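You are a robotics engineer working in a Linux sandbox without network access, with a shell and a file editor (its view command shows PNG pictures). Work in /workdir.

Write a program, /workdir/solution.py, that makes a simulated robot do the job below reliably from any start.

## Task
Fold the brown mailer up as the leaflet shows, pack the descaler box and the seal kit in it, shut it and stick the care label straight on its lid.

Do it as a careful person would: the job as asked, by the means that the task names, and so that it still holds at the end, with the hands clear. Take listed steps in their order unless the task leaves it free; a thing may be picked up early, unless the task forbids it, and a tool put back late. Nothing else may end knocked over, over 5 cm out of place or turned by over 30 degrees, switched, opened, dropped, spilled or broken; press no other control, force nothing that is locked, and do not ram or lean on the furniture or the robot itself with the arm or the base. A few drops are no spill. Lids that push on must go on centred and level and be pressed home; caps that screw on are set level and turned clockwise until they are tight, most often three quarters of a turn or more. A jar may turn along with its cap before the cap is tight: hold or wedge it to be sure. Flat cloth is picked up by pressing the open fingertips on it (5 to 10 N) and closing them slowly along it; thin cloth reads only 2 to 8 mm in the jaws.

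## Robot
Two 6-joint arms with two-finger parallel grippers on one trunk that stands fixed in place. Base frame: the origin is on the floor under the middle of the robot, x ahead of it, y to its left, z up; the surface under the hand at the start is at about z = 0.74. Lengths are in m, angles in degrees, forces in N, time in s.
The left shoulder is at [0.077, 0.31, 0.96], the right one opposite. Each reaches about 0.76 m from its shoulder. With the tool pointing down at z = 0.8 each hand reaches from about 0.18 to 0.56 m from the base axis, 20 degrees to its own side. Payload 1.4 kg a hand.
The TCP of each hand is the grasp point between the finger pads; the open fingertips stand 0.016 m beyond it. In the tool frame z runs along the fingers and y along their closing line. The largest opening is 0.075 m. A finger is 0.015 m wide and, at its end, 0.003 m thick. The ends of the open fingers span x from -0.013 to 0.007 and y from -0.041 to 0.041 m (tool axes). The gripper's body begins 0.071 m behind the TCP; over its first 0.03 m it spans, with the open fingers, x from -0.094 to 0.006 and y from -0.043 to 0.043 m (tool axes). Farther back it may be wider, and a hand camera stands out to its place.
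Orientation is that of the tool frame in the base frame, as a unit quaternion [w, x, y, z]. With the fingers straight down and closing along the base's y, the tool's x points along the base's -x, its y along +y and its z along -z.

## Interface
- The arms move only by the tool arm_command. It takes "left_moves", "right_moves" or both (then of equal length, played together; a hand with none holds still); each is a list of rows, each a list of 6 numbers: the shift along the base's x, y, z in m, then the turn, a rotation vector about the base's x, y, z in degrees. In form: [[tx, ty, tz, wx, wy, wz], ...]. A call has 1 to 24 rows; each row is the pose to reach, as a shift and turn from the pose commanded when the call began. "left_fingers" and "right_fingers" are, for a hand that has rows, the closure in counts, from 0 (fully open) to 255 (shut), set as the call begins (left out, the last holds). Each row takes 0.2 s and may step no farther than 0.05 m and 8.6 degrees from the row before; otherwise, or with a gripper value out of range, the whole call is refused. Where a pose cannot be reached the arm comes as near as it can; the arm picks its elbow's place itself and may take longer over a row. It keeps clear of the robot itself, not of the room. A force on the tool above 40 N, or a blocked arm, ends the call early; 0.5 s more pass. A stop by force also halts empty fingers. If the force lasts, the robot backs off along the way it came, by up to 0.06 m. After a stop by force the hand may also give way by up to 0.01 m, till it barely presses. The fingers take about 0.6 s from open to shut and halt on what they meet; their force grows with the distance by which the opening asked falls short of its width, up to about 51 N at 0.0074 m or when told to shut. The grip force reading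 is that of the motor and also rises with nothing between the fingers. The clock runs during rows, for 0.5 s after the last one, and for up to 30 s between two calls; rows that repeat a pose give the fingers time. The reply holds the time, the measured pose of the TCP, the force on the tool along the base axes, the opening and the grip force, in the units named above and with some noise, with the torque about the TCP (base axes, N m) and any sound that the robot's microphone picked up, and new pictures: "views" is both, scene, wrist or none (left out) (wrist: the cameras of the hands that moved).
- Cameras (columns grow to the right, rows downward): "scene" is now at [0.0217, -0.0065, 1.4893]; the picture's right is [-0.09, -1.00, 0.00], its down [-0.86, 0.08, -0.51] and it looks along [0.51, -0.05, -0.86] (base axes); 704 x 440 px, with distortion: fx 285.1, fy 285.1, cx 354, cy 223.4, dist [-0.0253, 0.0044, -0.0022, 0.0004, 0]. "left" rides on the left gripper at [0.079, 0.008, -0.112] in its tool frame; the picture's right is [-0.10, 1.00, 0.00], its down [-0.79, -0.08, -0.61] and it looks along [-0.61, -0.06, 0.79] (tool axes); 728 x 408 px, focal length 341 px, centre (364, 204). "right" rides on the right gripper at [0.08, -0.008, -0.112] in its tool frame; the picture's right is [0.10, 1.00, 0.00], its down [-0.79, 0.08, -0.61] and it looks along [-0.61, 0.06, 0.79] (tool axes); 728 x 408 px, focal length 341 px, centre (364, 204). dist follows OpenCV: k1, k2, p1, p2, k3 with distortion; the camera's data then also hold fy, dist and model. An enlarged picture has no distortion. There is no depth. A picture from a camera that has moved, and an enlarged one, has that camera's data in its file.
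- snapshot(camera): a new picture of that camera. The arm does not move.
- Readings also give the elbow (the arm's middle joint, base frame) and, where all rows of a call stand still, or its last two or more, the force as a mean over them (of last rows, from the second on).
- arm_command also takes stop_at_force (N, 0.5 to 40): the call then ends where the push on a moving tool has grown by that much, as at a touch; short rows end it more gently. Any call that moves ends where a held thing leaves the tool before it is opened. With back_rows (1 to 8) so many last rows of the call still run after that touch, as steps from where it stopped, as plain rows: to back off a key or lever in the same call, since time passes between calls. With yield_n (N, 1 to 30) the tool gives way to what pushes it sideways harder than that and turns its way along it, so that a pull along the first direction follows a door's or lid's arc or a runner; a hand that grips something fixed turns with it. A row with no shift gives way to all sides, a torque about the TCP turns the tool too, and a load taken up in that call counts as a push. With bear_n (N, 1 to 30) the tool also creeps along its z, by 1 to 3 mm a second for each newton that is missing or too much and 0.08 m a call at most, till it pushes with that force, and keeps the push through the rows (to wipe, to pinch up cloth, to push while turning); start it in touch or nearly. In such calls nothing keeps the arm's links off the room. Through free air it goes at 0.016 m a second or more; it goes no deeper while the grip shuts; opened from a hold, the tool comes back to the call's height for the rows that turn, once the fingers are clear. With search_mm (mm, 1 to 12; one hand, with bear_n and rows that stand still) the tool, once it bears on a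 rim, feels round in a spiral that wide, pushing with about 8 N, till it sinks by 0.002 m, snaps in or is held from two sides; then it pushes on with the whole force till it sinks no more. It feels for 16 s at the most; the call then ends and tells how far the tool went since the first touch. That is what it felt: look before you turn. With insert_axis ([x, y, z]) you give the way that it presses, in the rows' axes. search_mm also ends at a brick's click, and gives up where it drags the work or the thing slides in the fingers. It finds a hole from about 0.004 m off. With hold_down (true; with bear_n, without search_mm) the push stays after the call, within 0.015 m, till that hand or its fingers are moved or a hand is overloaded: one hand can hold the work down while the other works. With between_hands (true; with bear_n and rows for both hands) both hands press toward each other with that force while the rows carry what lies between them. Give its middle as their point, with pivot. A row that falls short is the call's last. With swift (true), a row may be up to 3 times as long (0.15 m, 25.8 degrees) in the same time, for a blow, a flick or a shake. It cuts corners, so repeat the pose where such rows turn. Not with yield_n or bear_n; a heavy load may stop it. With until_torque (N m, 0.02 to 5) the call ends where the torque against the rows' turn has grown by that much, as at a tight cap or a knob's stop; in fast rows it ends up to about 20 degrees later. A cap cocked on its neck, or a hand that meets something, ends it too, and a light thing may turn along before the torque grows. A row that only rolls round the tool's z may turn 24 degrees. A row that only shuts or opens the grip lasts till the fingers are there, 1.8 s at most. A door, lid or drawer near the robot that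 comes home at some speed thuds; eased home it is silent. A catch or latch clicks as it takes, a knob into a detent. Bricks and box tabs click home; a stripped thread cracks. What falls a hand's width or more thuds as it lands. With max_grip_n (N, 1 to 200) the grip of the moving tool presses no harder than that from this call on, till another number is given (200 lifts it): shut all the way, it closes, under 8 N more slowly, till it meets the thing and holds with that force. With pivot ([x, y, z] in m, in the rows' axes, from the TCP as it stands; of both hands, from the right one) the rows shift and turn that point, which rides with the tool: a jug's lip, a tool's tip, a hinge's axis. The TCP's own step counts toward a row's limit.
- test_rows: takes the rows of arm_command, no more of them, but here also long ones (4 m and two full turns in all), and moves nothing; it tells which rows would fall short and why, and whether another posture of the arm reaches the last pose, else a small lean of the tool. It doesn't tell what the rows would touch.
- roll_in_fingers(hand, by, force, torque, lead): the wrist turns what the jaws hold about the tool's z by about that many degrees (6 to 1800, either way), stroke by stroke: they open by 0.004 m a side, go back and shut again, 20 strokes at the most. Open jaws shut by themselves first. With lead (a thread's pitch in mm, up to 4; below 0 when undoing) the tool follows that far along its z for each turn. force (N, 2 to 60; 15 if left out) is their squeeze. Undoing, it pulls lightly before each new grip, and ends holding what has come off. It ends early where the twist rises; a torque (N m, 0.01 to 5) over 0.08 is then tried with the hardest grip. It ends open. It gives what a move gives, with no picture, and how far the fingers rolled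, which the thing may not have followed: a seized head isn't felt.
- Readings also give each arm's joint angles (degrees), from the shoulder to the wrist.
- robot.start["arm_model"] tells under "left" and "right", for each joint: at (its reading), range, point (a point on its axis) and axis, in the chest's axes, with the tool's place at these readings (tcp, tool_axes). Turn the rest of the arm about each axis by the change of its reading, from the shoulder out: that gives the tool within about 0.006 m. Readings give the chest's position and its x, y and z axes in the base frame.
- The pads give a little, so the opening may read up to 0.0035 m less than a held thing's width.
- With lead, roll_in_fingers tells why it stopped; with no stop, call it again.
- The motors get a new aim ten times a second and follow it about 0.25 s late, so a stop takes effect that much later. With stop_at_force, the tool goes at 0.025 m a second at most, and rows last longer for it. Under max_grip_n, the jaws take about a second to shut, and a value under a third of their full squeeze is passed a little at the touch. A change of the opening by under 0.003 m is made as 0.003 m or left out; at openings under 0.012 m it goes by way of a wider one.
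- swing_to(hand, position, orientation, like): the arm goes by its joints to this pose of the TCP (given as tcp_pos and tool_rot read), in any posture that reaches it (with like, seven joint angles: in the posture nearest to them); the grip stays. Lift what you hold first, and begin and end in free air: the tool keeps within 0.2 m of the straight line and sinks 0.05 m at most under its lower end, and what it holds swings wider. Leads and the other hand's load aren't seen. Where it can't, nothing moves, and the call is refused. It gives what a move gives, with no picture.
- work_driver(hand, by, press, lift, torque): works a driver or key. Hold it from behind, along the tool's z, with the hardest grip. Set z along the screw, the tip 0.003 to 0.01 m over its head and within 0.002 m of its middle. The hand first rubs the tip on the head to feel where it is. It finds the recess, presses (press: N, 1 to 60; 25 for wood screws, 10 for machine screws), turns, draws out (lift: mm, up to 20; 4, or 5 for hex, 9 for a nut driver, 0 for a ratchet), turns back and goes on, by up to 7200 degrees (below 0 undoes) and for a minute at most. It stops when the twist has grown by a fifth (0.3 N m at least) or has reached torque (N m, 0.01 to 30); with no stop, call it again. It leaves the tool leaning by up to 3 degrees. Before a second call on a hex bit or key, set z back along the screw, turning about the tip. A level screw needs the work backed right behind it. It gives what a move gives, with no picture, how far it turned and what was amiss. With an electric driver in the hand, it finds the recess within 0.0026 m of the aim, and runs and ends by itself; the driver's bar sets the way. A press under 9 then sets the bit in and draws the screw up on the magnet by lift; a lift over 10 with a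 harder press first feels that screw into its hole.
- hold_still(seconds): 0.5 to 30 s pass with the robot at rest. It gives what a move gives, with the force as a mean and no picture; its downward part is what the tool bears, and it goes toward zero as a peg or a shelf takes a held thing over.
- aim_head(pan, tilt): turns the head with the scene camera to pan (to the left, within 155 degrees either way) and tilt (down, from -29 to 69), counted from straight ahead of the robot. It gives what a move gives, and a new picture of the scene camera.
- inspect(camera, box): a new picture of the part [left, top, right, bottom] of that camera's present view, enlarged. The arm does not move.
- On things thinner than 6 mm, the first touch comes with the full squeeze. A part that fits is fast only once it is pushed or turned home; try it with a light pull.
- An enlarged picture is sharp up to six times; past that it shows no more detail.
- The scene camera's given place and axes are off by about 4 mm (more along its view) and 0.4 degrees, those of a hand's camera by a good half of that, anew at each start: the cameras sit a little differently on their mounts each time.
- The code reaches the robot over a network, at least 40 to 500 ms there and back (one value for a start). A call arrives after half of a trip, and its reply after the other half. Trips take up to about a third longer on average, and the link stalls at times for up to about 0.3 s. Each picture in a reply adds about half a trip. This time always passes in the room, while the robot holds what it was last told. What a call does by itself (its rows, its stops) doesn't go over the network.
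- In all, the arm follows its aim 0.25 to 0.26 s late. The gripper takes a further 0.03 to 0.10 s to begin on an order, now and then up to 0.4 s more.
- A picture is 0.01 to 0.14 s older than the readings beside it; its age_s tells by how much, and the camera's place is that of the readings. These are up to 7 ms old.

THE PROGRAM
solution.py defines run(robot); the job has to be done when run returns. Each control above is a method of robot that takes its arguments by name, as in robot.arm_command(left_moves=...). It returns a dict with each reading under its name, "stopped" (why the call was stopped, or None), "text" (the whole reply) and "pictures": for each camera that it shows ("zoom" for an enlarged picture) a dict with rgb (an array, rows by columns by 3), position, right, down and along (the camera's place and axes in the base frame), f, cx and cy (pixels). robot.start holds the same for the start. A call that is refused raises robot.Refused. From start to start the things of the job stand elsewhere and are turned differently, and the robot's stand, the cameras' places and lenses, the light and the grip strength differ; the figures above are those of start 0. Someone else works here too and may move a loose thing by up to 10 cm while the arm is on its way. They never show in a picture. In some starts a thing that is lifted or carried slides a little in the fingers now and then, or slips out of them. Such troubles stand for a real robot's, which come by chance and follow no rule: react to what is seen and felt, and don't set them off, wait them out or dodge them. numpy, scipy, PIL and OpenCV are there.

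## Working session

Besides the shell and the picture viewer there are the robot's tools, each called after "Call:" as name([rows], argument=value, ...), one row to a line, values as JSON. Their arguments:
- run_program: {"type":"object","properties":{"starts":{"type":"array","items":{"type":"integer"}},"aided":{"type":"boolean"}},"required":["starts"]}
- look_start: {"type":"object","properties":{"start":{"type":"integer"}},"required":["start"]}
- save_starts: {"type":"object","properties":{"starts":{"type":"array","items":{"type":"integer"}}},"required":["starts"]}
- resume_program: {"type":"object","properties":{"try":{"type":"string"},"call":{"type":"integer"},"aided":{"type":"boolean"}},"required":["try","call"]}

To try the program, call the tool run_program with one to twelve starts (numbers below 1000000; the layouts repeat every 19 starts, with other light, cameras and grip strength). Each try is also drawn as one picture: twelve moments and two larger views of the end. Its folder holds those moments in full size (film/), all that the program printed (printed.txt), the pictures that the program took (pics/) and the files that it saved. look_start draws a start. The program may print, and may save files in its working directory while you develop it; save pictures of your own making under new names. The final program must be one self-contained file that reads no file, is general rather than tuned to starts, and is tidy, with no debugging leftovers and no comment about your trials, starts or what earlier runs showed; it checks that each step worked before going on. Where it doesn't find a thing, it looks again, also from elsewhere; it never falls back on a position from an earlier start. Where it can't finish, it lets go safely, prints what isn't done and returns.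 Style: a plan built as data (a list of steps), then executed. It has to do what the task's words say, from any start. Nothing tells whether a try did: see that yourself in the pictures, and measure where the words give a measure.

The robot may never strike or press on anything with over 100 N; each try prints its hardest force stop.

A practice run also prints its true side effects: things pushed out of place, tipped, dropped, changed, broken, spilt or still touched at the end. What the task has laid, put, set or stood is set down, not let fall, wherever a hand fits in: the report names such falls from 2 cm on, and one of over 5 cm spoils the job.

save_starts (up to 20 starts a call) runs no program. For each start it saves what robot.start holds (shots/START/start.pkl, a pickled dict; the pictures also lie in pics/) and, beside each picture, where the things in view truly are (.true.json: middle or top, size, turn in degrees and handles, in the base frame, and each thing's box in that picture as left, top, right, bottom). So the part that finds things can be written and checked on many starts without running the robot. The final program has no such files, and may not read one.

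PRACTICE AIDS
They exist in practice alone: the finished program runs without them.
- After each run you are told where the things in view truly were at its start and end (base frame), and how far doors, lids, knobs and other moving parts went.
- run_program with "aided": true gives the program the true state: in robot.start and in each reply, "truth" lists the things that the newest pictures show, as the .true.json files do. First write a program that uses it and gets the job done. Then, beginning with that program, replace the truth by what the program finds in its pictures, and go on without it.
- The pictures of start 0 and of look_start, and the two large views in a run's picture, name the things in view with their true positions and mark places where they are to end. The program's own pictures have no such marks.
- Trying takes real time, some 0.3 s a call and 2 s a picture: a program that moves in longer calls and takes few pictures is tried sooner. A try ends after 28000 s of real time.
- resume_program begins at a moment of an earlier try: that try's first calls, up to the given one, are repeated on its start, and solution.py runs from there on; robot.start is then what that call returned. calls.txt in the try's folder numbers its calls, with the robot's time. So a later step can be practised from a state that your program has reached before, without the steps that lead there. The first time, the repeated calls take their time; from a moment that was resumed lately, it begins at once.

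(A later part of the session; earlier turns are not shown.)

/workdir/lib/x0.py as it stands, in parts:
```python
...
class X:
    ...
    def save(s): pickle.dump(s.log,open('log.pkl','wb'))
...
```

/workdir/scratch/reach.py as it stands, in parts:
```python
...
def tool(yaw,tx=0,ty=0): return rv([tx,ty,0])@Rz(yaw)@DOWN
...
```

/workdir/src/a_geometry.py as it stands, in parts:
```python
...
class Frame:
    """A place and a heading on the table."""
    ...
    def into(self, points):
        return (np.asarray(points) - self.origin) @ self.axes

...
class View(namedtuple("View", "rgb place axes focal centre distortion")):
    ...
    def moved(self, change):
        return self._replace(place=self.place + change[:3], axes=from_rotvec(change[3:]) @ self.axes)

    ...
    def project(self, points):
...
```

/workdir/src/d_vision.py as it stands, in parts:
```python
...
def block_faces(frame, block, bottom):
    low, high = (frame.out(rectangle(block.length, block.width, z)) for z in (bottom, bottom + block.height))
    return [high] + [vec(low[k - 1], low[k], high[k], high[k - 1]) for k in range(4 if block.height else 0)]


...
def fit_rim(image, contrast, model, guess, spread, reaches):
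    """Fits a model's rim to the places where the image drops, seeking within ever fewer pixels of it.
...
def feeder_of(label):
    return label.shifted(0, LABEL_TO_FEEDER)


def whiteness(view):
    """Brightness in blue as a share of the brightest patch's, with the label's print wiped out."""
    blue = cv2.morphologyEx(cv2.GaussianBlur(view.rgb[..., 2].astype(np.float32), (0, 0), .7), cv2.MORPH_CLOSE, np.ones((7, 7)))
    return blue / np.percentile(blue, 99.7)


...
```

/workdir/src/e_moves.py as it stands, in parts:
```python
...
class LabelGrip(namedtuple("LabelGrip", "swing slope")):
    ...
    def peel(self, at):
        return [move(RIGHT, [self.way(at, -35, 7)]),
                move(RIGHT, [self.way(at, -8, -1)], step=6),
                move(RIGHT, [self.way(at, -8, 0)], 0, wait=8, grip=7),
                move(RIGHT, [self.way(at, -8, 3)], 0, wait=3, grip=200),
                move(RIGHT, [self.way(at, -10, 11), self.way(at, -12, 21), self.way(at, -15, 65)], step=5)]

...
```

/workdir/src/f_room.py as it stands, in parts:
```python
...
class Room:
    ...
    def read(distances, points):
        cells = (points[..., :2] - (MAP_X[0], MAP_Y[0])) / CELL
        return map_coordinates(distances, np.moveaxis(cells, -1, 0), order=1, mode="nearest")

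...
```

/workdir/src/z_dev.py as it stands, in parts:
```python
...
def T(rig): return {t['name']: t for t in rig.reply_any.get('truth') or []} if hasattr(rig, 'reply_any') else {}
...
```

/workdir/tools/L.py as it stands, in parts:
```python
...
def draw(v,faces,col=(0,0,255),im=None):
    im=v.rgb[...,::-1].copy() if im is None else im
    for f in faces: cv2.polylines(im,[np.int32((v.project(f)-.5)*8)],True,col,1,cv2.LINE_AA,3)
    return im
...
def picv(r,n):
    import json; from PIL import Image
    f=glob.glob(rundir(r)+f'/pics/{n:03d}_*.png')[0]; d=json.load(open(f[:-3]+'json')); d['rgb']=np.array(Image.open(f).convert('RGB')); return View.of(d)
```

Call:
resume_program(try="099_start1010", call=421, aided=true)

```text
start 1010: the program ran to its end; ended at 1057 s after 2 calls; force stops 0; side effects: none; picture: runs/102_start1010/film.png
truly, at the start (base frame, m): brown mailer middle [0.454, -0.038, 0.741], turned -109.0 degrees; descaler box middle [0.484, 0.392, 0.757], turned -164.0 degrees; brown mailer inside top [0.458, -0.039, 0.742], turned -109.0 degrees; seal kit middle [0.51, 0.312, 0.757], turned -159.0 degrees; care label middle [0.539, -0.341, 0.815], turned -83.0 degrees; brown mailer left front ear middle [0.417, 0.079, 0.741], turned to -0.0 degrees (shut 90.0, open 0.0); brown mailer left inner wall middle [0.51, 0.125, 0.741], turned to -0.0 degrees (shut 90.0, open 0.0); brown mailer left wall top middle [0.5, 0.096, 0.741], turned to -0.0 degrees (shut 90.0, open 0.0); brown mailer left outer wall middle [0.49, 0.066, 0.741], turned to -0.0 degrees (shut 90.0, open 0.0); brown mailer front wall middle [0.383, -0.013, 0.741], turned to 0.0 degrees (shut 90.0, open 0.0); care set board middle [0.497, 0.352,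 0.744], turned -162.0 degrees; brown mailer left back ear middle [0.555, 0.031, 0.741], turned to 0.0 degrees (shut 90.0, open 0.0); brown mailer right front ear middle [0.353, -0.106, 0.741], turned to -0.0 degrees (shut 90.0, open 0.0); brown mailer back wall middle [0.525, -0.062, 0.741], turned to -0.0 degrees (shut 90.0, open 0.0); brown mailer right inner wall middle [0.398, -0.2, 0.741], turned to -0.0 degrees (shut 90.0, open 0.0); brown mailer left lid wing middle [0.626, 0.002, 0.741], turned to 0.0 degrees (shut 90.0, open 0.0)
truly, at the end (base frame, m): brown mailer middle [0.439, -0.009, 0.741], turned -76.0 degrees; descaler box middle [0.45, -0.036, 0.751], turned -165.0 degrees; brown mailer inside top [0.443, -0.008, 0.742], turned -76.0 degrees; seal kit middle [0.435, 0.02, 0.751], turned -166.0 degrees; care label middle [0.539, -0.341, 0.815], turned -83.0 degrees; label feeder middle [0.598, -0.334, 0.777], turned -83.0 degrees; brown mailer right wall top middle [0.458, -0.085, 0.799], turned to 90.9 degrees (shut 90.0, open 0.0); brown mailer right outer wall middle [0.458, -0.087, 0.77], turned to 89.6 degrees (shut 90.0, open 0.0); brown mailer right front ear middle [0.432, -0.091, 0.768], turned to 90.0 degrees (shut 90.0, open 0.0); brown mailer right back ear middle [0.483, -0.079, 0.768], turned to 90.0 degrees (shut 90.0, open 0.0); brown mailer right inner wall middle [0.457, -0.082, 0.771], turned to 88.4 degrees (shut 90.0, open 0.0); brown mailer right lid wing middle [0.456, -0.076, 0.776], turned to 97.9 degrees (shut 90.0, open 0.0); care set board middle [0.497, 0.352, 0.744], turned -162.0 degrees; brown mailer lid middle [0.439, -0.009, 0.797], turned to 91.5 degrees (shut 90.0, open 0.0); brown mailer tuck flap middle [0.396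, -0.02, 0.769], turned to 88.1 degrees (shut 90.0, open 0.0); brown mailer front wall middle [0.394, -0.02, 0.77], turned to 89.3 degrees (shut 90.0, open 0.0)
truly, parts that move: brown mailer left front ear turns from 90 (shut) to 0 (open) degrees: -0 at the start, -27.5 to 168 on the way, 90 at the end; brown mailer left inner wall turns from 90 (shut) to 0 (open) degrees: -0 at the start, -0 to 108.5 on the way, 89.3 at the end; brown mailer left wall top turns from 90 (shut) to 0 (open) degrees: -0 at the start, -0 to 97.4 on the way, 90 at the end; brown mailer left outer wall turns from 90 (shut) to 0 (open) degrees: -0 at the start, -0.6 to 90.6 on the way, 89.6 at the end; brown mailer front wall turns from 90 (shut) to 0 (open) degrees: 0 at the start, 0 to 153.1 on the way, 89.3 at the end; brown mailer left back ear turns from 90 (shut) to 0 (open) degrees: 0 at the start, -15.1 to 168.6 on the way, 90 at the end; brown mailer right front ear turns from 90 (shut) to 0 (open) degrees: -0 at the start, -27.5 to 171 on the way, 90 at the end; brown mailer back wall turns from 90 (shut) to 0 (open) degrees: -0 at the start, -0 to 148.1 on the way, 91.1 at the end
t: 1056.3
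left_tcp_pos: [0.2691, 0.4821, 0.9455]
left_tool_rot: [0.031, -0.016, 0.999, 0.015]
left_wrist_force: [-0.1, -0.2, -0.5]
left_torque: [0.02, -0.01, 0.01]
left_grip_width: 0.0
left_grasp_force: 42.2
left_joint angles: [-36.3, 5.7, 0.0, 106.0, 64.3, 89.4, -34.4]
left_elbow: [0.0971, 0.3269, 1.2231]
right_tcp_pos: [0.5185, -0.3452, 0.8188]
right_tool_rot: [0.306, 0.59, 0.668, 0.334]
right_wrist_force: [-4.2, 2.1, 3.2]
right_torque: [-0.07, -0.04, -0.05]
right_grip_width: 0.022
right_grasp_force: 0.1
right_joint angles: [-17.3, 32.6, 0.0, 131.2, -35.3, 71.2, 74.6]
right_elbow: [0.2151, -0.3479, 1.1821]
right joints allow a turn about the tool's z of: [40.0, -200.0]
chest position: [0.0, -0.0001, 0.9599]
chest axes: [[1.0, 0.0, 0.0], [0.0, 1.0, 0.0], [0.0, 0.0, 1.0]]
head pan, tilt: [0.1, 60.0]
[('care label', [0.539, -0.341, 0.815], -83.0, 0), ('label feeder', [0.598, -0.334, 0.777], -83.0, 0)]
[('care label', [0.539, -0.341, 0.815], -83.0, 0), ('label feeder', [0.598, -0.334, 0.777], -83.0, 0)]
```

```bash
cd /workdir; ls runs/102_start1010/pics; python3 - <<'E'
from PIL import Image
import glob
fs=sorted(glob.glob('/workdir/runs/102_start1010/pics/*.png'))[-2:]
W=Image.new('RGB',(1456,440))
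for i,f in enumerate(fs):
    im=Image.open(f).convert('RGB'); im.thumbnail((728,440)); W.paste(im,(i*728,0))
W.save('/workdir/scratch/m.png')
E
```

```text
479_right.json
479_right.png
480_zoom.json
480_zoom.png
```

View /workdir/scratch/m.png

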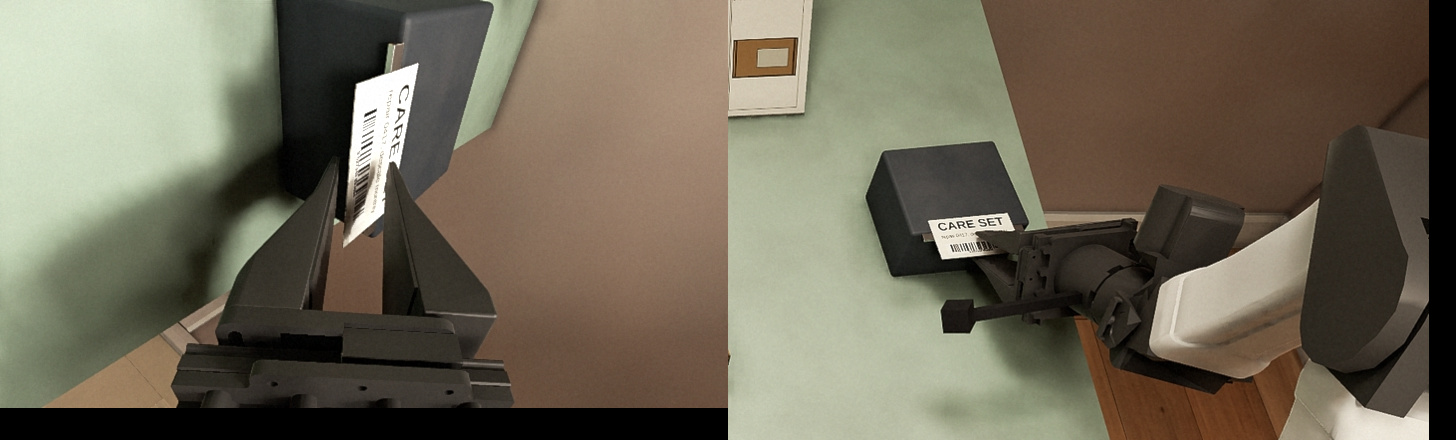

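```bash
cd /workdir; cat > solution.py <<'E'
import numpy as np
def run(robot):
    def show(tag, r):
        p=robot.snapshot(camera='right')
        print(tag, r['right_tcp_pos'], r['right_grip_width'], r['right_grasp_force'], r['stopped'], [(t['centre'],t['yaw'],t.get('tilt')) for t in p['truth'] if 'care label' in t['name']])
    print('='*1900)
    show('a', robot.arm_command(right_moves=[[0,0,.001,0,0,0]]*9, right_fingers=255, max_grip_n=7))
    show('b', robot.arm_command(right_moves=[[0,0,.003,0,0,0]]*4, right_fingers=255, max_grip_n=200))
    show('c', robot.arm_command(right_moves=[[-.001,0,.004,0,0,0],[-.002,0,.008,0,0,0]]))
    show('d', robot.arm_command(right_moves=[[-.001,0,.005,0,0,0],[-.002,0,.01,0,0,0]]))
    show('e', robot.arm_command(right_moves=[[-.0003*k,0,.005*k,0,0,0] for k in range(1,10)]))
E
```

```text
(no output)
```

Call:
resume_program(try="099_start1010", call=421, aided=true)

```text
start 1010: the program ran to its end; ended at 1067 s after 10 calls; force stops 0; side effects: cs label is still touched; picture: runs/103_start1010/film.png
truly, at the start (base frame, m): brown mailer middle [0.454, -0.038, 0.741], turned -109.0 degrees; descaler box middle [0.484, 0.392, 0.757], turned -164.0 degrees; brown mailer inside top [0.458, -0.039, 0.742], turned -109.0 degrees; seal kit middle [0.51, 0.312, 0.757], turned -159.0 degrees; care label middle [0.539, -0.341, 0.815], turned -83.0 degrees; brown mailer left front ear middle [0.417, 0.079, 0.741], turned to -0.0 degrees (shut 90.0, open 0.0); brown mailer left inner wall middle [0.51, 0.125, 0.741], turned to -0.0 degrees (shut 90.0, open 0.0); brown mailer left wall top middle [0.5, 0.096, 0.741], turned to -0.0 degrees (shut 90.0, open 0.0); brown mailer left outer wall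 middle [0.49, 0.066, 0.741], turned to -0.0 degrees (shut 90.0, open 0.0); brown mailer front wall middle [0.383, -0.013, 0.741], turned to 0.0 degrees (shut 90.0, open 0.0); care set board middle [0.497, 0.352, 0.744], turned -162.0 degrees; brown mailer left back ear middle [0.555, 0.031, 0.741], turned to 0.0 degrees (shut 90.0, open 0.0); brown mailer right front ear middle [0.353, -0.106, 0.741], turned to -0.0 degrees (shut 90.0, open 0.0); brown mailer back wall middle [0.525, -0.062, 0.741], turned to -0.0 degrees (shut 90.0, open 0.0); brown mailer right inner wall middle [0.398, -0.2, 0.741], turned to -0.0 degrees (shut 90.0, open 0.0); brown mailer left lid wing middle [0.626, 0.002, 0.741], turned to 0.0 degrees (shut 90.0, open 0.0)
truly, at the end (base frame, m): care label middle [0.509, -0.343, 0.822], turned -84.0 degrees; label feeder middle [0.567, -0.336, 0.778], turned -84.0 degrees; brown mailer right wall top middle [0.458, -0.085, 0.799], turned to 90.9 degrees (shut 90.0, open 0.0); brown mailer right inner wall middle [0.457, -0.082, 0.771], turned to 88.4 degrees (shut 90.0, open 0.0); care set board middle [0.497, 0.352, 0.744], turned -162.0 degrees; brown mailer lid middle [0.439, -0.009, 0.797], turned to 91.5 degrees (shut 90.0, open 0.0); brown mailer front wall middle [0.394, -0.02, 0.77], turned to 89.3 degrees (shut 90.0, open 0.0); trim ring middle [0.631, 0.47, 0.758], turned -90.0 degrees; trim ring middle [0.631, 0.54, 0.758], turned -90.0 degrees; brown mailer left wall top middle [0.419, 0.068, 0.799], turned to 90.0 degrees (shut 90.0, open 0.0); brown mailer left outer wall middle [0.419, 0.07, 0.77], turned to 89.6 degrees (shut 90.0, open 0.0); panel dial rack middle [0.671, 0.505, 0.749], turned -90.0 degrees; panel dial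 middle [0.679, 0.47, 0.756], turned -90.0 degrees
truly, parts that move: brown mailer left front ear turns from 90 (shut) to 0 (open) degrees: -0 at the start, -0 to -0 on the way, -0 at the end; brown mailer left inner wall turns from 90 (shut) to 0 (open) degrees: -0 at the start, -0 to -0 on the way, -0 at the end; brown mailer left wall top turns from 90 (shut) to 0 (open) degrees: -0 at the start, -0 to 90 on the way, 90 at the end; brown mailer left outer wall turns from 90 (shut) to 0 (open) degrees: -0 at the start, -0 to 89.6 on the way, 89.6 at the end; brown mailer front wall turns from 90 (shut) to 0 (open) degrees: 0 at the start, 0 to 89.3 on the way, 89.3 at the end; brown mailer left back ear turns from 90 (shut) to 0 (open) degrees: 0 at the start, 0 to 0 on the way, 0 at the end; brown mailer right front ear turns from 90 (shut) to 0 (open) degrees: -0 at the start, -0 to -0 on the way, -0 at the end; brown mailer back wall turns from 90 (shut) to 0 (open) degrees: -0 at the start, -0 to -0 on the way, -0 at the end
====================================================================================================================================================================================================================================================================================================================================================================================================================================================================================================================================================================================================================================================================================================================================================================================================================================================================================================================================================================================================================================================================================================================================================================================================================================================================================================================================================================================================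========================================================================================================================================================================================================================================================================================================================================================================================================================================================================================================================================================================
a [0.5209, -0.3434, 0.8235] 0.001 0.3 None [([0.541, -0.342, 0.82], -83.0, 6)]
b [0.5196, -0.3431, 0.8224] 0.001 0.0 None [([0.54, -0.342, 0.82], -83.0, 0)]
c [0.5162, -0.3427, 0.8256] 0.0001 55.0 None [([0.54, -0.342, 0.82], -83.0, 0)]
d [0.5156, -0.3441, 0.8269] 0.0001 54.8 None [([0.54, -0.342, 0.82], -83.0, 0)]
e [0.488, -0.3447, 0.8327] 0.0001 55.0 None [([0.509, -0.343, 0.822], -84.0, 1)]
```

```bash
cd /workdir; cat scratch/t_l.py; for r in 97.209 97.210 97.212; do python3 scratch/t_l.py $r | cut -c1-170 | head -14; done
```

```text
exec(open('/workdir/tools/L.py').read())
D=dev(sys.argv[1]); on=False; last=None
for n,step,name,k,r,meas,goal in D['log']:
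    t={x['name']:x for x in r.get('truth') or []}; L=t.get('care label'); m=t.get('brown mailer')
    if m: M=Frame(*np.array(m['centre'][:2])*1000,m['yaw'])
    if 'label' in step and name=='arm_command' and L:
        c=np.array(L['centre'])*1000-TABLE_TOP; key=(*c,L['yaw'],L['tilt'])
        if key==last: continue
        if last is None: F0=Frame(*c[:2],L['yaw'])
        last=key; F=F0 if np.linalg.norm(c[:2]-F0.origin[:2])<60 else M
        p=meas[1][0]+meas[1][1]@FINGERTIP
        print(re.sub(' +',' ',f"#{n} w{r['right_grip_width']*1000:.1f} tip{F.into(p).round(1)} label{F.into(c).round()} y{wrap(L['yaw']-F.yaw):.0f} t{L['tilt']} box {M.pose}"))
#512 w42.0 tip[ 65.9 -22.9 191. ] label[ 0. 0. 75.] y0 t0 box [371. -57. -86.]
#531 w0.2 tip[ -2. -11.9 78.7] label[ 1. 2. 78.] y0 t13 box [385. -55. -77.]
#532 w0.2 tip[ -2.4 -11.7 80.1] label[-0. 2. 80.] y0 t3 box [385. -55. -77.]
#533 w0.2 tip[ -1.3 -20. 143. ] label[ 1. -7. 139.] y0 t19 box [385. -55. -77.]
#535 w0.2 tip[ 15.7 -18.9 129.7] label[ 19. -5. 123.] y0 t35 box [385. -55. -77.]
#536 w0.2 tip[ 15. -19.5 129.8] label[ 18. -5. 123.] y0 t35 box [385. -55. -77.]
#537 w0.2 tip[ 14.9 -19.5 129.7] label[ 18. -5. 123.] y0 t36 box [385. -55. -77.]
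#538 w0.2 tip[16.4 -6.9 76.8] label[18. 7. 72.] y0 t28 box [385. -55. -77.]
#539 w0.2 tip[ 15. -12.1 62.8] label[18. 4. 64.] y0 t2 box [386. -55. -77.]
#540 w0.2 tip[ 15.1 -12. 62.7] label[18. 4. 63.] y0 t2 box [386. -55. -77.]
#542 w0.2 tip[ 15.3 -12.1 62.4] label[19. 4. 63.] y0 t3 box [386. -55. -77.]
#543 w12.4 tip[16. -8.3 68.7] label[18. 4. 64.] y0 t3 box [386. -55. -77.]
#544 w12.4 tip[ 14.9 -36.8 67.6] label[19. 4. 58.] y0 t3 box [386. -55. -77.]
#425 w42.0 tip[ 158.3 -138.2 189.9] label[ 0. 0. 75.] y0 t0 box [ 365. 26. -101.]
#445 w0.8 tip[ 7.9 -16.5 79.9] label[-0. 2. 80.] y0 t4 box [401. 2. -79.]
#446 w0.7 tip[ 7.8 -16.2 82.7] label[-0. 2. 82.] y0 t15 box [401. 2. -79.]
#447 w0.5 tip[ 8. -25. 144.3] label[ 0. -8. 137.] y0 t35 box [401. 2. -79.]
#449 w0.5 tip[ 21.3 -24. 130.8] label[ 18. -8. 126.] y0 t35 box [401. 2. -79.]
#452 w0.5 tip[ 22.7 -13.6 77.3] label[18. 2. 72.] y0 t35 box [401. 2. -79.]
#453 w0.7 tip[ 22.5 -17.5 62.9] label[19. 0. 65.] y0 t12 box [401. 2. -79.]
#457 w11.8 tip[ 23.1 -15.7 69.2] label[19. 0. 65.] y1 t16 box [401. 2. -79.]
#458 w11.8 tip[ 22.5 -43.2 69.1] label[19. 0. 62.] y1 t8 box [401. 2. -79.]
#459 w11.8 tip[ 22.9 -23.5 131.9] label[19. 0. 61.] y0 t7 box [401. 2. -79.]
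#460 w11.8 tip[ 23. -23.4 131.9] label[19. -1. 58.] y0 t3 box [401. 2. -79.]
#408 w41.8 tip[ 95.2 -282.6 190.4] label[ 0. 0. 75.] y0 t0 box [390. -6. -92.]
#428 w0.6 tip[-4.6 -8.8 82.1] label[ 1. -0. 80.] y0 t4 box [435. -10. -74.]
#429 w0.6 tip[-5. -8.7 82.6] label[ 0. 0. 80.] y0 t5 box [435. -10. -74.]
#430 w0.6 tip[ -5.6 -15.9 144.8] label[ -1. -8. 135.] y1 t36 box [435. -10. -74.]
#432 w0.6 tip[ 12.8 -14.8 132. ] label[ 19. -4. 124.] y-1 t36 box [435. -10. -74.]
#435 w0.6 tip[14.2 -3.6 78.2] label[20. 7. 72.] y-1 t32 box [435. -10. -74.]
#436 w0.6 tip[13.8 -9.2 62.6] label[20. 3. 64.] y-1 t3 box [435. -10. -74.]
#437 w0.6 tip[13.8 -9.2 62.5] label[20. 3. 63.] y-1 t3 box [435. -10. -74.]
#439 w0.6 tip[14. -9.7 61.9] label[19. 2. 63.] y-1 t1 box [435. -10. -74.]
#441 w12.4 tip[ 14.6 -33.2 68.3] label[19. 2. 59.] y-1 t1 box [435. -10. -74.]
#443 w12.4 tip[ 14.6 -14.4 131.7] label[19. 2. 59.] y-1 t3 box [435. -10. -74.]
```

```bash
cd /workdir; python3 - <<'E'
from PIL import Image
import glob
fs=sorted(glob.glob('/workdir/runs/103_start1010/pics/*_right.png'))[-4:]
W=Image.new('RGB',(1456,816))
for i,f in enumerate(fs):
    im=Image.open(f).convert('RGB'); W.paste(im,(i%2*728,i//2*408))
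W.save('/workdir/scratch/m.png')
E
```

```text
(no output)
```

View /workdir/scratch/m.png

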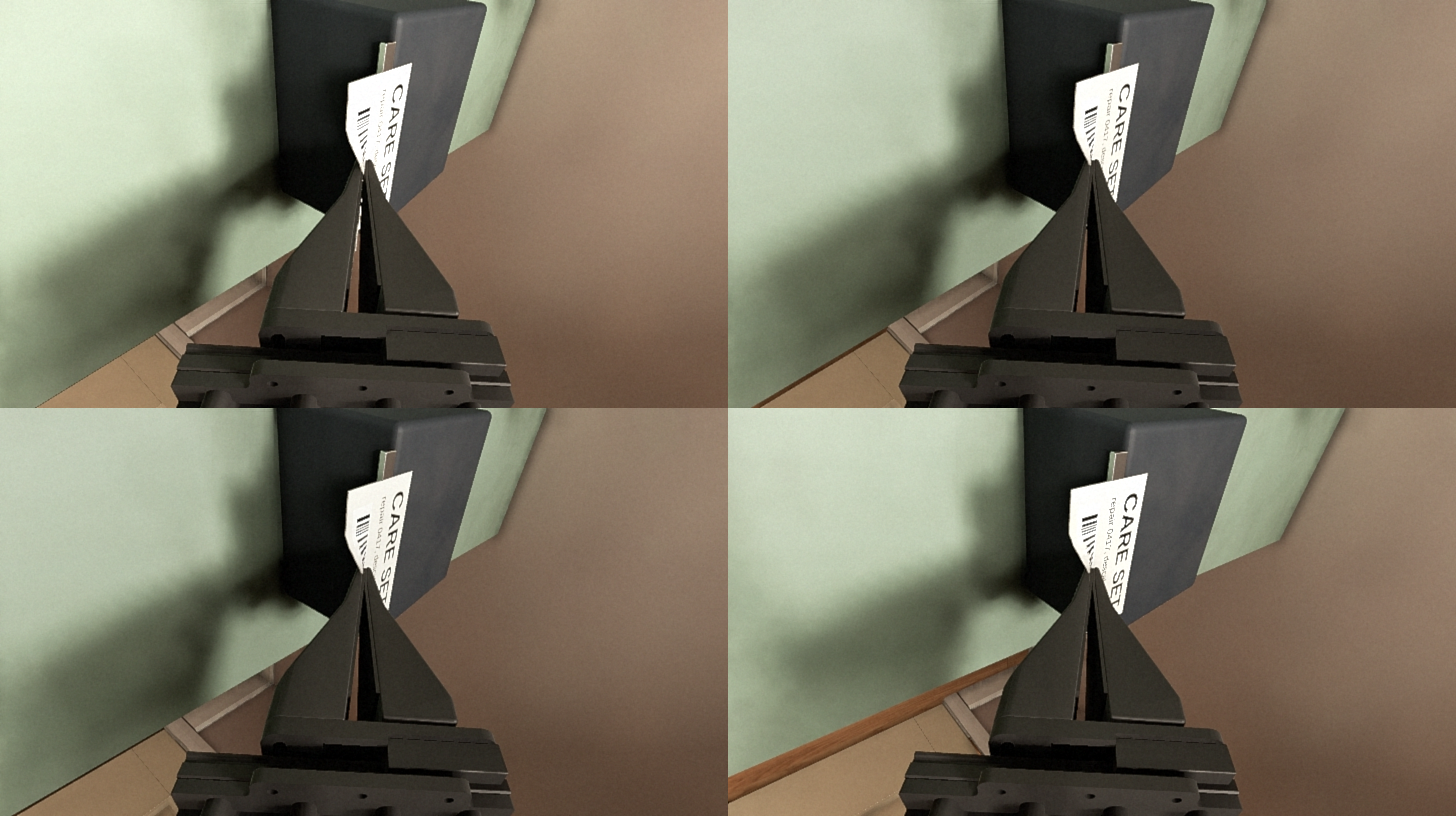

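```bash
cd /workdir; cat > exp/peel.py <<'E'
import numpy as np
from scipy.spatial.transform import Rotation as R
def run(robot):
    out=[]
    V=np.array([np.cos(np.radians(7)),np.sin(np.radians(7)),0]); U=np.array([V[1],-V[0],0]); Zz=np.array([0,0,1.])
    p0=np.array(robot.start['right_tcp_pos'])
    def show(tag, r):
        p=robot.snapshot(camera='right'); d=(np.array(r['right_tcp_pos'])-p0)*1000; f=np.array(r['right_wrist_force'])
        L=[t for t in p['truth'] if 'care label' in t['name']]; F=[t for t in p['truth'] if 'feeder' in t['name']]
        l=(np.array(L[0]['centre'])-(.539,-.341,.815))*1000 if L else np.zeros(3)
        out.append(f"{tag} v{d@V:.0f} z{d[2]:.0f} F{f@V:.0f},{f[2]:.0f} w{r['right_grip_width']*1000:.1f} g{r['right_grasp_force']:.0f} {r['stopped'] or ''} L{l@V:.0f},{l[2]:.0f} "+(f"y{L[0]['yaw']+83:.0f} t{L[0]['tilt']}" if L else '')+(f" fd{(F[0]['centre'][0]-.598)*1000:.0f}" if F else ''))
    def go(tag,v,z,n=2,rot=0,**k):
        show(tag, robot.arm_command(right_moves=[[*((v*V+z*Zz)*(i+1)/n/1000),*(U*rot*(i+1)/n)] for i in range(n)],**k))
    try: exec(EXP)
    finally: print('='*1900); print('\n'.join(out))
E
cat > pe.sh <<'E'
#!/bin/bash
cd /workdir; (cat exp/peel.py; python3 -c "import sys; print('EXP='+repr(sys.argv[1]))" "$1") > solution.py
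E
chmod +x pe.sh; ./pe.sh "
go('close',0,1,9,right_fingers=255,max_grip_n=7)
go('w',0,0,2)
go('firm',0,3,4,right_fingers=255,max_grip_n=200)
go('w',0,0,2)
go('w',0,0,2)
for i in range(8): go('up',2,6,2)
"
```

```text
(no output)
```

Call:
resume_program(try="099_start1010", call=421, aided=true)

```text
start 1010: the program ran to its end; ended at 1077 s after 26 calls; force stops 0; side effects: none; picture: runs/104_start1010/film.png
truly, at the start (base frame, m): brown mailer middle [0.454, -0.038, 0.741], turned -109.0 degrees; descaler box middle [0.484, 0.392, 0.757], turned -164.0 degrees; brown mailer inside top [0.458, -0.039, 0.742], turned -109.0 degrees; seal kit middle [0.51, 0.312, 0.757], turned -159.0 degrees; care label middle [0.539, -0.341, 0.815], turned -83.0 degrees; brown mailer left front ear middle [0.417, 0.079, 0.741], turned to -0.0 degrees (shut 90.0, open 0.0); brown mailer left inner wall middle [0.51, 0.125, 0.741], turned to -0.0 degrees (shut 90.0, open 0.0); brown mailer left wall top middle [0.5, 0.096, 0.741], turned to -0.0 degrees (shut 90.0, open 0.0); brown mailer left outer wall middle [0.49, 0.066, 0.741], turned to -0.0 degrees (shut 90.0, open 0.0); brown mailer front wall middle [0.383, -0.013, 0.741], turned to 0.0 degrees (shut 90.0, open 0.0); care set board middle [0.497, 0.352, 0.744], turned -162.0 degrees; brown mailer left back ear middle [0.555, 0.031, 0.741], turned to 0.0 degrees (shut 90.0, open 0.0); brown mailer right front ear middle [0.353, -0.106, 0.741], turned to -0.0 degrees (shut 90.0, open 0.0); brown mailer back wall middle [0.525, -0.062, 0.741], turned to -0.0 degrees (shut 90.0, open 0.0); brown mailer right inner wall middle [0.398, -0.2, 0.741], turned to -0.0 degrees (shut 90.0,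 open 0.0); brown mailer left lid wing middle [0.626, 0.002, 0.741], turned to 0.0 degrees (shut 90.0, open 0.0)
truly, at the end (base frame, m): care label middle [0.527, -0.359, 0.741], turned -83.0 degrees; label feeder middle [0.598, -0.334, 0.777], turned -83.0 degrees; brown mailer right wall top middle [0.458, -0.085, 0.799], turned to 90.9 degrees (shut 90.0, open 0.0); brown mailer right inner wall middle [0.457, -0.082, 0.771], turned to 88.4 degrees (shut 90.0, open 0.0); care set board middle [0.497, 0.352, 0.744], turned -162.0 degrees; brown mailer lid middle [0.439, -0.009, 0.797], turned to 91.5 degrees (shut 90.0, open 0.0); brown mailer front wall middle [0.394, -0.02, 0.77], turned to 89.3 degrees (shut 90.0, open 0.0); trim ring middle [0.631, 0.47, 0.758], turned -90.0 degrees; trim ring middle [0.631, 0.54, 0.758], turned -90.0 degrees; brown mailer left wall top middle [0.419, 0.068, 0.799], turned to 90.0 degrees (shut 90.0, open 0.0); brown mailer left outer wall middle [0.419, 0.07, 0.77], turned to 89.6 degrees (shut 90.0, open 0.0); panel dial rack middle [0.671, 0.505, 0.749], turned -90.0 degrees; panel dial middle [0.679, 0.47, 0.756], turned -90.0 degrees
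truly, parts that move: brown mailer left front ear turns from 90 (shut) to 0 (open) degrees: -0 at the start, -0 to -0 on the way, -0 at the end; brown mailer left inner wall turns from 90 (shut) to 0 (open) degrees: -0 at the start, -0 to -0 on the way, -0 at the end; brown mailer left wall top turns from 90 (shut) to 0 (open) degrees: -0 at the start, -0 to 90 on the way, 90 at the end; brown mailer left outer wall turns from 90 (shut) to 0 (open) degrees: -0 at the start, -0 to 89.6 on the way, 89.6 at the end; brown mailer front wall turns from 90 (shut) to 0 (open) degrees: 0 at the start, 0 to 89.3 on the way, 89.3 at the end; brown mailer left back ear turns from 90 (shut) to 0 (open) degrees: 0 at the start, 0 to 0 on the way, 0 at the end; brown mailer right front ear turns from 90 (shut) to 0 (open) degrees: -0 at the start, -0 to -0 on the way, -0 at the end; brown mailer back wall turns from 90 (shut) to 0 (open) degrees: -0 at the start, -0 to -0 on the way, -0 at the end
=======================================================================================================================================================================================================================================================================================================================================================================================================================================================================================================================================================================================================================================================================================================================================================================================================================================================================================================================================================================================================================================================================================================================================================================================================================================================================================================================================================================================================================================================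=====================================================================================================================================================================================================================================================================================================================================================================================================================================================================================================================
close v2 z1 F-0,0 w1.0 g0  L-14,-74 y0 t2 fd0
w v2 z1 F-0,-0 w1.0 g0  L-14,-74 y0 t2 fd0
firm v1 z0 F-0,-1 w1.0 g0  L-14,-74 y0 t2 fd0
w v1 z0 F1,-0 w1.0 g0  L-14,-74 y0 t2 fd0
w v1 z0 F0,-0 w1.0 g0  L-14,-74 y0 t2 fd0
up v1 z5 F1,-4 w1.0 g0  L-14,-74 y0 t2 fd0
up v3 z11 F0,-2 w1.0 g0  L-14,-74 y0 t2 fd0
up v4 z17 F0,-1 w1.0 g0  L-14,-74 y0 t2 fd0
up v7 z22 F-1,-1 w1.0 g0  L-14,-74 y0 t2 fd0
up v9 z28 F-0,-1 w1.0 g0  L-14,-74 y0 t2 fd0
up v12 z34 F0,-2 w1.0 g0  L-14,-74 y0 t2 fd0
up v14 z41 F0,-1 w1.0 g0  L-14,-74 y0 t2 fd0
up v15 z45 F-1,-1 w1.0 g0  L-14,-74 y0 t2 fd0
```

```bash
cd /workdir; cat > scratch/t_p.py <<'E'
exec(open('/workdir/tools/L.py').read())
v=picv('102.1010',479)
tcp=vec(518.5,-345.2,818.8)-TABLE_TOP; tool=Rotation.from_quat([0.59,0.668,0.334,0.306]).as_matrix()
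F=Frame(539,-341,-83); w=whiteness(v)
f=fit_rim(w,.1,lambda c:(v.moved(c),block_faces(F,LABEL,75)),np.zeros(6),vec(15,15,15,3,3,3),(40,20,10,6,3))
print(f.values,f.share)
v2=v.moved(f.values); R_=v2.axes@v.axes.T
tip=v2.place+R_@(tcp+tool@FINGERTIP-v.place); print(F.into(tip), (F.axes.T@R_@tool).round(2)*100)
im=draw(v2,block_faces(F,LABEL,75)+block_faces(feeder_of(F),FEEDER,0))
for s in (-11,11):
    p=v.project(tcp+tool@(FINGERTIP+(0,s,0))); cv2.circle(im,np.int32(p).tolist(),3,(0,255,0))
cv2.imwrite('scratch/m.png',cv2.resize(im[20:280,230:520],None,fx=3,fy=3,interpolation=cv2.INTER_CUBIC))
E
python3 scratch/t_p.py
```

```text
[-5.6 -2.7  6.9  1.1 -0.2  0.5] 0.8271604938271605
[  1.2 -12.8  75.4] [[-100.    0.   -0.]
 [  -0.   59.   81.]
 [   0.   81.  -59.]]
```

View /workdir/scratch/m.png

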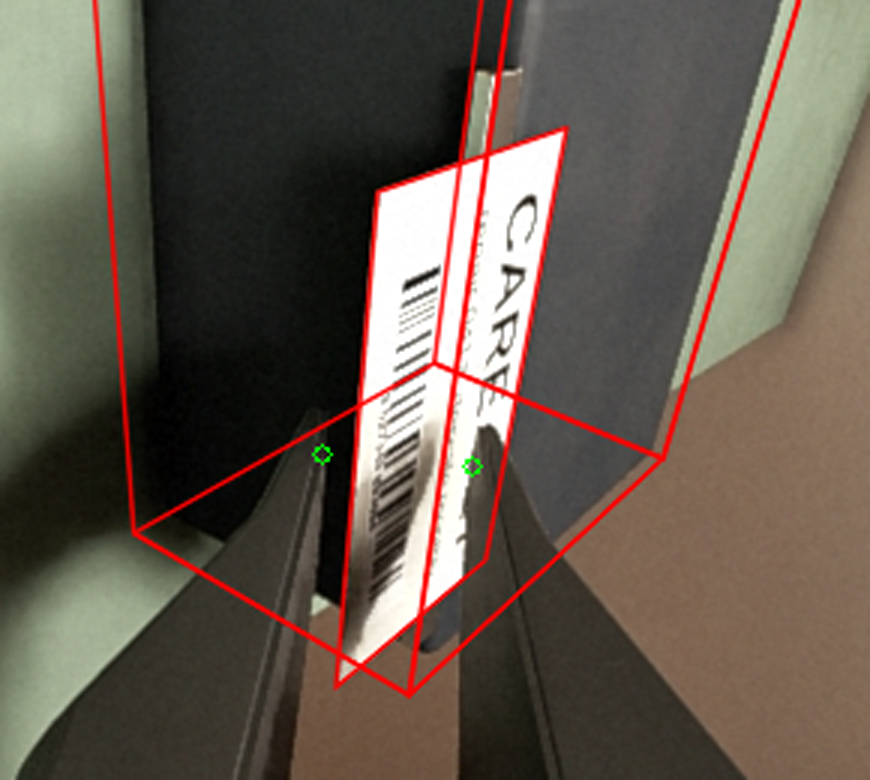

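```bash
cd /workdir; ./pe.sh "
go('in',4,0,2)
go('raise',0,4,2)
go('raise',0,4,2)
go('close',0,0,3,right_fingers=255,max_grip_n=200)
go('w',0,0,2)
for i in range(7): go('up',1,5,2)
"
```

```text
(no output)
```

Call:
resume_program(try="099_start1010", call=421, aided=true)

```text
start 1010: the program ran to its end; ended at 1073 s after 24 calls; force stops 0; side effects: cs label is still touched; picture: runs/105_start1010/film.png
truly, at the start (base frame, m): brown mailer middle [0.454, -0.038, 0.741], turned -109.0 degrees; descaler box middle [0.484, 0.392, 0.757], turned -164.0 degrees; brown mailer inside top [0.458, -0.039, 0.742], turned -109.0 degrees; seal kit middle [0.51, 0.312, 0.757], turned -159.0 degrees; care label middle [0.539, -0.341, 0.815], turned -83.0 degrees; brown mailer left front ear middle [0.417, 0.079, 0.741], turned to -0.0 degrees (shut 90.0, open 0.0); brown mailer left inner wall middle [0.51, 0.125, 0.741], turned to -0.0 degrees (shut 90.0, open 0.0); brown mailer left wall top middle [0.5, 0.096, 0.741], turned to -0.0 degrees (shut 90.0, open 0.0); brown mailer left outer wall middle [0.49, 0.066, 0.741], turned to -0.0 degrees (shut 90.0, open 0.0); brown mailer front wall middle [0.383, -0.013, 0.741], turned to 0.0 degrees (shut 90.0, open 0.0); care set board middle [0.497, 0.352, 0.744], turned -162.0 degrees; brown mailer left back ear middle [0.555, 0.031, 0.741], turned to 0.0 degrees (shut 90.0, open 0.0); brown mailer right front ear middle [0.353, -0.106, 0.741], turned to -0.0 degrees (shut 90.0, open 0.0); brown mailer back wall middle [0.525, -0.062, 0.741], turned to -0.0 degrees (shut 90.0, open 0.0); brown mailer right inner wall middle [0.398, -0.2, 0.741], turned to -0.0 degrees (shut 90.0, open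 0.0); brown mailer left lid wing middle [0.626, 0.002, 0.741], turned to 0.0 degrees (shut 90.0, open 0.0)
truly, at the end (base frame, m): care label middle [0.548, -0.34, 0.849], turned -83.0 degrees; label feeder middle [0.598, -0.334, 0.777], turned -83.0 degrees; brown mailer right wall top middle [0.458, -0.085, 0.799], turned to 90.9 degrees (shut 90.0, open 0.0); brown mailer right inner wall middle [0.457, -0.082, 0.771], turned to 88.4 degrees (shut 90.0, open 0.0); care set board middle [0.497, 0.352, 0.744], turned -162.0 degrees; brown mailer lid middle [0.439, -0.009, 0.797], turned to 91.5 degrees (shut 90.0, open 0.0); brown mailer front wall middle [0.394, -0.02, 0.77], turned to 89.3 degrees (shut 90.0, open 0.0); trim ring middle [0.631, 0.47, 0.758], turned -90.0 degrees; trim ring middle [0.631, 0.54, 0.758], turned -90.0 degrees; brown mailer left wall top middle [0.419, 0.068, 0.799], turned to 90.0 degrees (shut 90.0, open 0.0); brown mailer left outer wall middle [0.419, 0.07, 0.77], turned to 89.6 degrees (shut 90.0, open 0.0); panel dial rack middle [0.671, 0.505, 0.749], turned -90.0 degrees; panel dial middle [0.679, 0.47, 0.756], turned -90.0 degrees
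truly, parts that move: brown mailer left front ear turns from 90 (shut) to 0 (open) degrees: -0 at the start, -0 to -0 on the way, -0 at the end; brown mailer left inner wall turns from 90 (shut) to 0 (open) degrees: -0 at the start, -0 to -0 on the way, -0 at the end; brown mailer left wall top turns from 90 (shut) to 0 (open) degrees: -0 at the start, -0 to 90 on the way, 90 at the end; brown mailer left outer wall turns from 90 (shut) to 0 (open) degrees: -0 at the start, -0 to 89.6 on the way, 89.6 at the end; brown mailer front wall turns from 90 (shut) to 0 (open) degrees: 0 at the start, 0 to 89.3 on the way, 89.3 at the end; brown mailer left back ear turns from 90 (shut) to 0 (open) degrees: 0 at the start, 0 to 0 on the way, 0 at the end; brown mailer right front ear turns from 90 (shut) to 0 (open) degrees: -0 at the start, -0 to -0 on the way, -0 at the end; brown mailer back wall turns from 90 (shut) to 0 (open) degrees: -0 at the start, -0 to -0 on the way, -0 at the end
=======================================================================================================================================================================================================================================================================================================================================================================================================================================================================================================================================================================================================================================================================================================================================================================================================================================================================================================================================================================================================================================================================================================================================================================================================================================================================================================================================================================================================================================================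=====================================================================================================================================================================================================================================================================================================================================================================================================================================================================================================================
in v4 z-1 F-2,1 w22.0 g0  L0,0 y0 t0 fd0
raise v3 z-2 F1,-2 w22.0 g0  L0,0 y0 t0 fd0
raise v3 z3 F0,-2 w22.0 g0  L0,0 y0 t0 fd0
close v2 z4 F-2,-1 w0.2 g55  L1,3 y0 t6 fd0
w v2 z4 F-2,-1 w0.2 g55  L1,3 y0 t6 fd0
up v4 z8 F-0,-2 w0.2 g55  L3,7 y0 t9 fd0
up v5 z13 F2,-3 w0.2 g56  L4,9 y0 t14 fd0
up v6 z18 F-0,-1 w0.2 g56  L5,14 y0 t14 fd0
up v6 z22 F-0,-2 w0.2 g55  L5,18 y0 t14 fd0
up v8 z27 F-1,-0 w0.2 g55  L6,24 y0 t14 fd0
up v9 z31 F-0,-1 w0.2 g55  L8,29 y0 t14 fd0
up v11 z38 F-0,-2 w0.2 g55  L9,34 y0 t14 fd0
```

```bash
cd /workdir; ./pe.sh "
go('close',0,0,2,right_fingers=255,max_grip_n=200)
for i in range(2): go('up',1,5,2)
go('up',0,40,8)
"
```

```text
(no output)
```

Call:
resume_program(try="099_start1010", call=421, aided=true)

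```text
start 1010: the program ran to its end; ended at 1063 s after 8 calls; force stops 0; side effects: cs label is still touched; picture: runs/106_start1010/film.png
truly, at the start (base frame, m): brown mailer middle [0.454, -0.038, 0.741], turned -109.0 degrees; descaler box middle [0.484, 0.392, 0.757], turned -164.0 degrees; brown mailer inside top [0.458, -0.039, 0.742], turned -109.0 degrees; seal kit middle [0.51, 0.312, 0.757], turned -159.0 degrees; care label middle [0.539, -0.341, 0.815], turned -83.0 degrees; brown mailer left front ear middle [0.417, 0.079, 0.741], turned to -0.0 degrees (shut 90.0, open 0.0); brown mailer left inner wall middle [0.51, 0.125, 0.741], turned to -0.0 degrees (shut 90.0, open 0.0); brown mailer left wall top middle [0.5, 0.096, 0.741], turned to -0.0 degrees (shut 90.0, open 0.0); brown mailer left outer wall middle [0.49, 0.066, 0.741], turned to -0.0 degrees (shut 90.0, open 0.0); brown mailer front wall middle [0.383, -0.013, 0.741], turned to 0.0 degrees (shut 90.0, open 0.0); care set board middle [0.497, 0.352, 0.744], turned -162.0 degrees; brown mailer left back ear middle [0.555, 0.031, 0.741], turned to 0.0 degrees (shut 90.0, open 0.0); brown mailer right front ear middle [0.353, -0.106, 0.741], turned to -0.0 degrees (shut 90.0, open 0.0); brown mailer back wall middle [0.525, -0.062, 0.741], turned to -0.0 degrees (shut 90.0, open 0.0); brown mailer right inner wall middle [0.398, -0.2, 0.741], turned to -0.0 degrees (shut 90.0, open 0.0); brown mailer left lid wing middle [0.626, 0.002, 0.741], turned to 0.0 degrees (shut 90.0, open 0.0)
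truly, at the end (base frame, m): care label middle [0.538, -0.34, 0.859], turned -83.0 degrees; label feeder middle [0.598, -0.334, 0.777], turned -83.0 degrees; brown mailer right wall top middle [0.458, -0.085, 0.799], turned to 90.9 degrees (shut 90.0, open 0.0); brown mailer right inner wall middle [0.457, -0.082, 0.771], turned to 88.4 degrees (shut 90.0, open 0.0); care set board middle [0.497, 0.352, 0.744], turned -162.0 degrees; brown mailer lid middle [0.439, -0.009, 0.797], turned to 91.5 degrees (shut 90.0, open 0.0); brown mailer front wall middle [0.394, -0.02, 0.77], turned to 89.3 degrees (shut 90.0, open 0.0); trim ring middle [0.631, 0.47, 0.758], turned -90.0 degrees; trim ring middle [0.631, 0.54, 0.758], turned -90.0 degrees; brown mailer left wall top middle [0.419, 0.068, 0.799], turned to 90.0 degrees (shut 90.0, open 0.0); brown mailer left outer wall middle [0.419, 0.07, 0.77], turned to 89.6 degrees (shut 90.0, open 0.0); panel dial rack middle [0.671, 0.505, 0.749], turned -90.0 degrees; panel dial middle [0.679, 0.47, 0.756], turned -90.0 degrees
truly, parts that move: brown mailer left front ear turns from 90 (shut) to 0 (open) degrees: -0 at the start, -0 to -0 on the way, -0 at the end; brown mailer left inner wall turns from 90 (shut) to 0 (open) degrees: -0 at the start, -0 to -0 on the way, -0 at the end; brown mailer left wall top turns from 90 (shut) to 0 (open) degrees: -0 at the start, -0 to 90 on the way, 90 at the end; brown mailer left outer wall turns from 90 (shut) to 0 (open) degrees: -0 at the start, -0 to 89.6 on the way, 89.6 at the end; brown mailer front wall turns from 90 (shut) to 0 (open) degrees: 0 at the start, 0 to 89.3 on the way, 89.3 at the end; brown mailer left back ear turns from 90 (shut) to 0 (open) degrees: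 0 at the start, 0 to 0 on the way, 0 at the end; brown mailer right front ear turns from 90 (shut) to 0 (open) degrees: -0 at the start, -0 to -0 on the way, -0 at the end; brown mailer back wall turns from 90 (shut) to 0 (open) degrees: -0 at the start, -0 to -0 on the way, -0 at the end
============================================================================================================================================================================================================================================================================================================================================================================================================================================================================================================================================================================================================================================================================================================================================================================================================================================================================================================================================================================================================================================================================================================================================================================================================================================================================================================================================================================================================================================================================================================================================================================================================================================================================================================================================================================================================================================================================================================================================================================
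close v2 z3 F-1,0 w0.2 g55  L0,5 y0 t2 fd0
up v1 z1 F1,-1 w0.2 g56  L-1,2 y0 t9 fd0
up v1 z5 F-1,-3 w0.2 g55  L-1,6 y0 t6 fd0
up v1 z45 F0,0 w0.2 g55  L-1,44 y0 t12 fd0
```

```bash
cd /workdir; ./pe.sh "
go('pos',0,11,3)
go('close',0,0,2,right_fingers=255,max_grip_n=200)
go('up',0,45,8)
"
```

```text
(no output)
```

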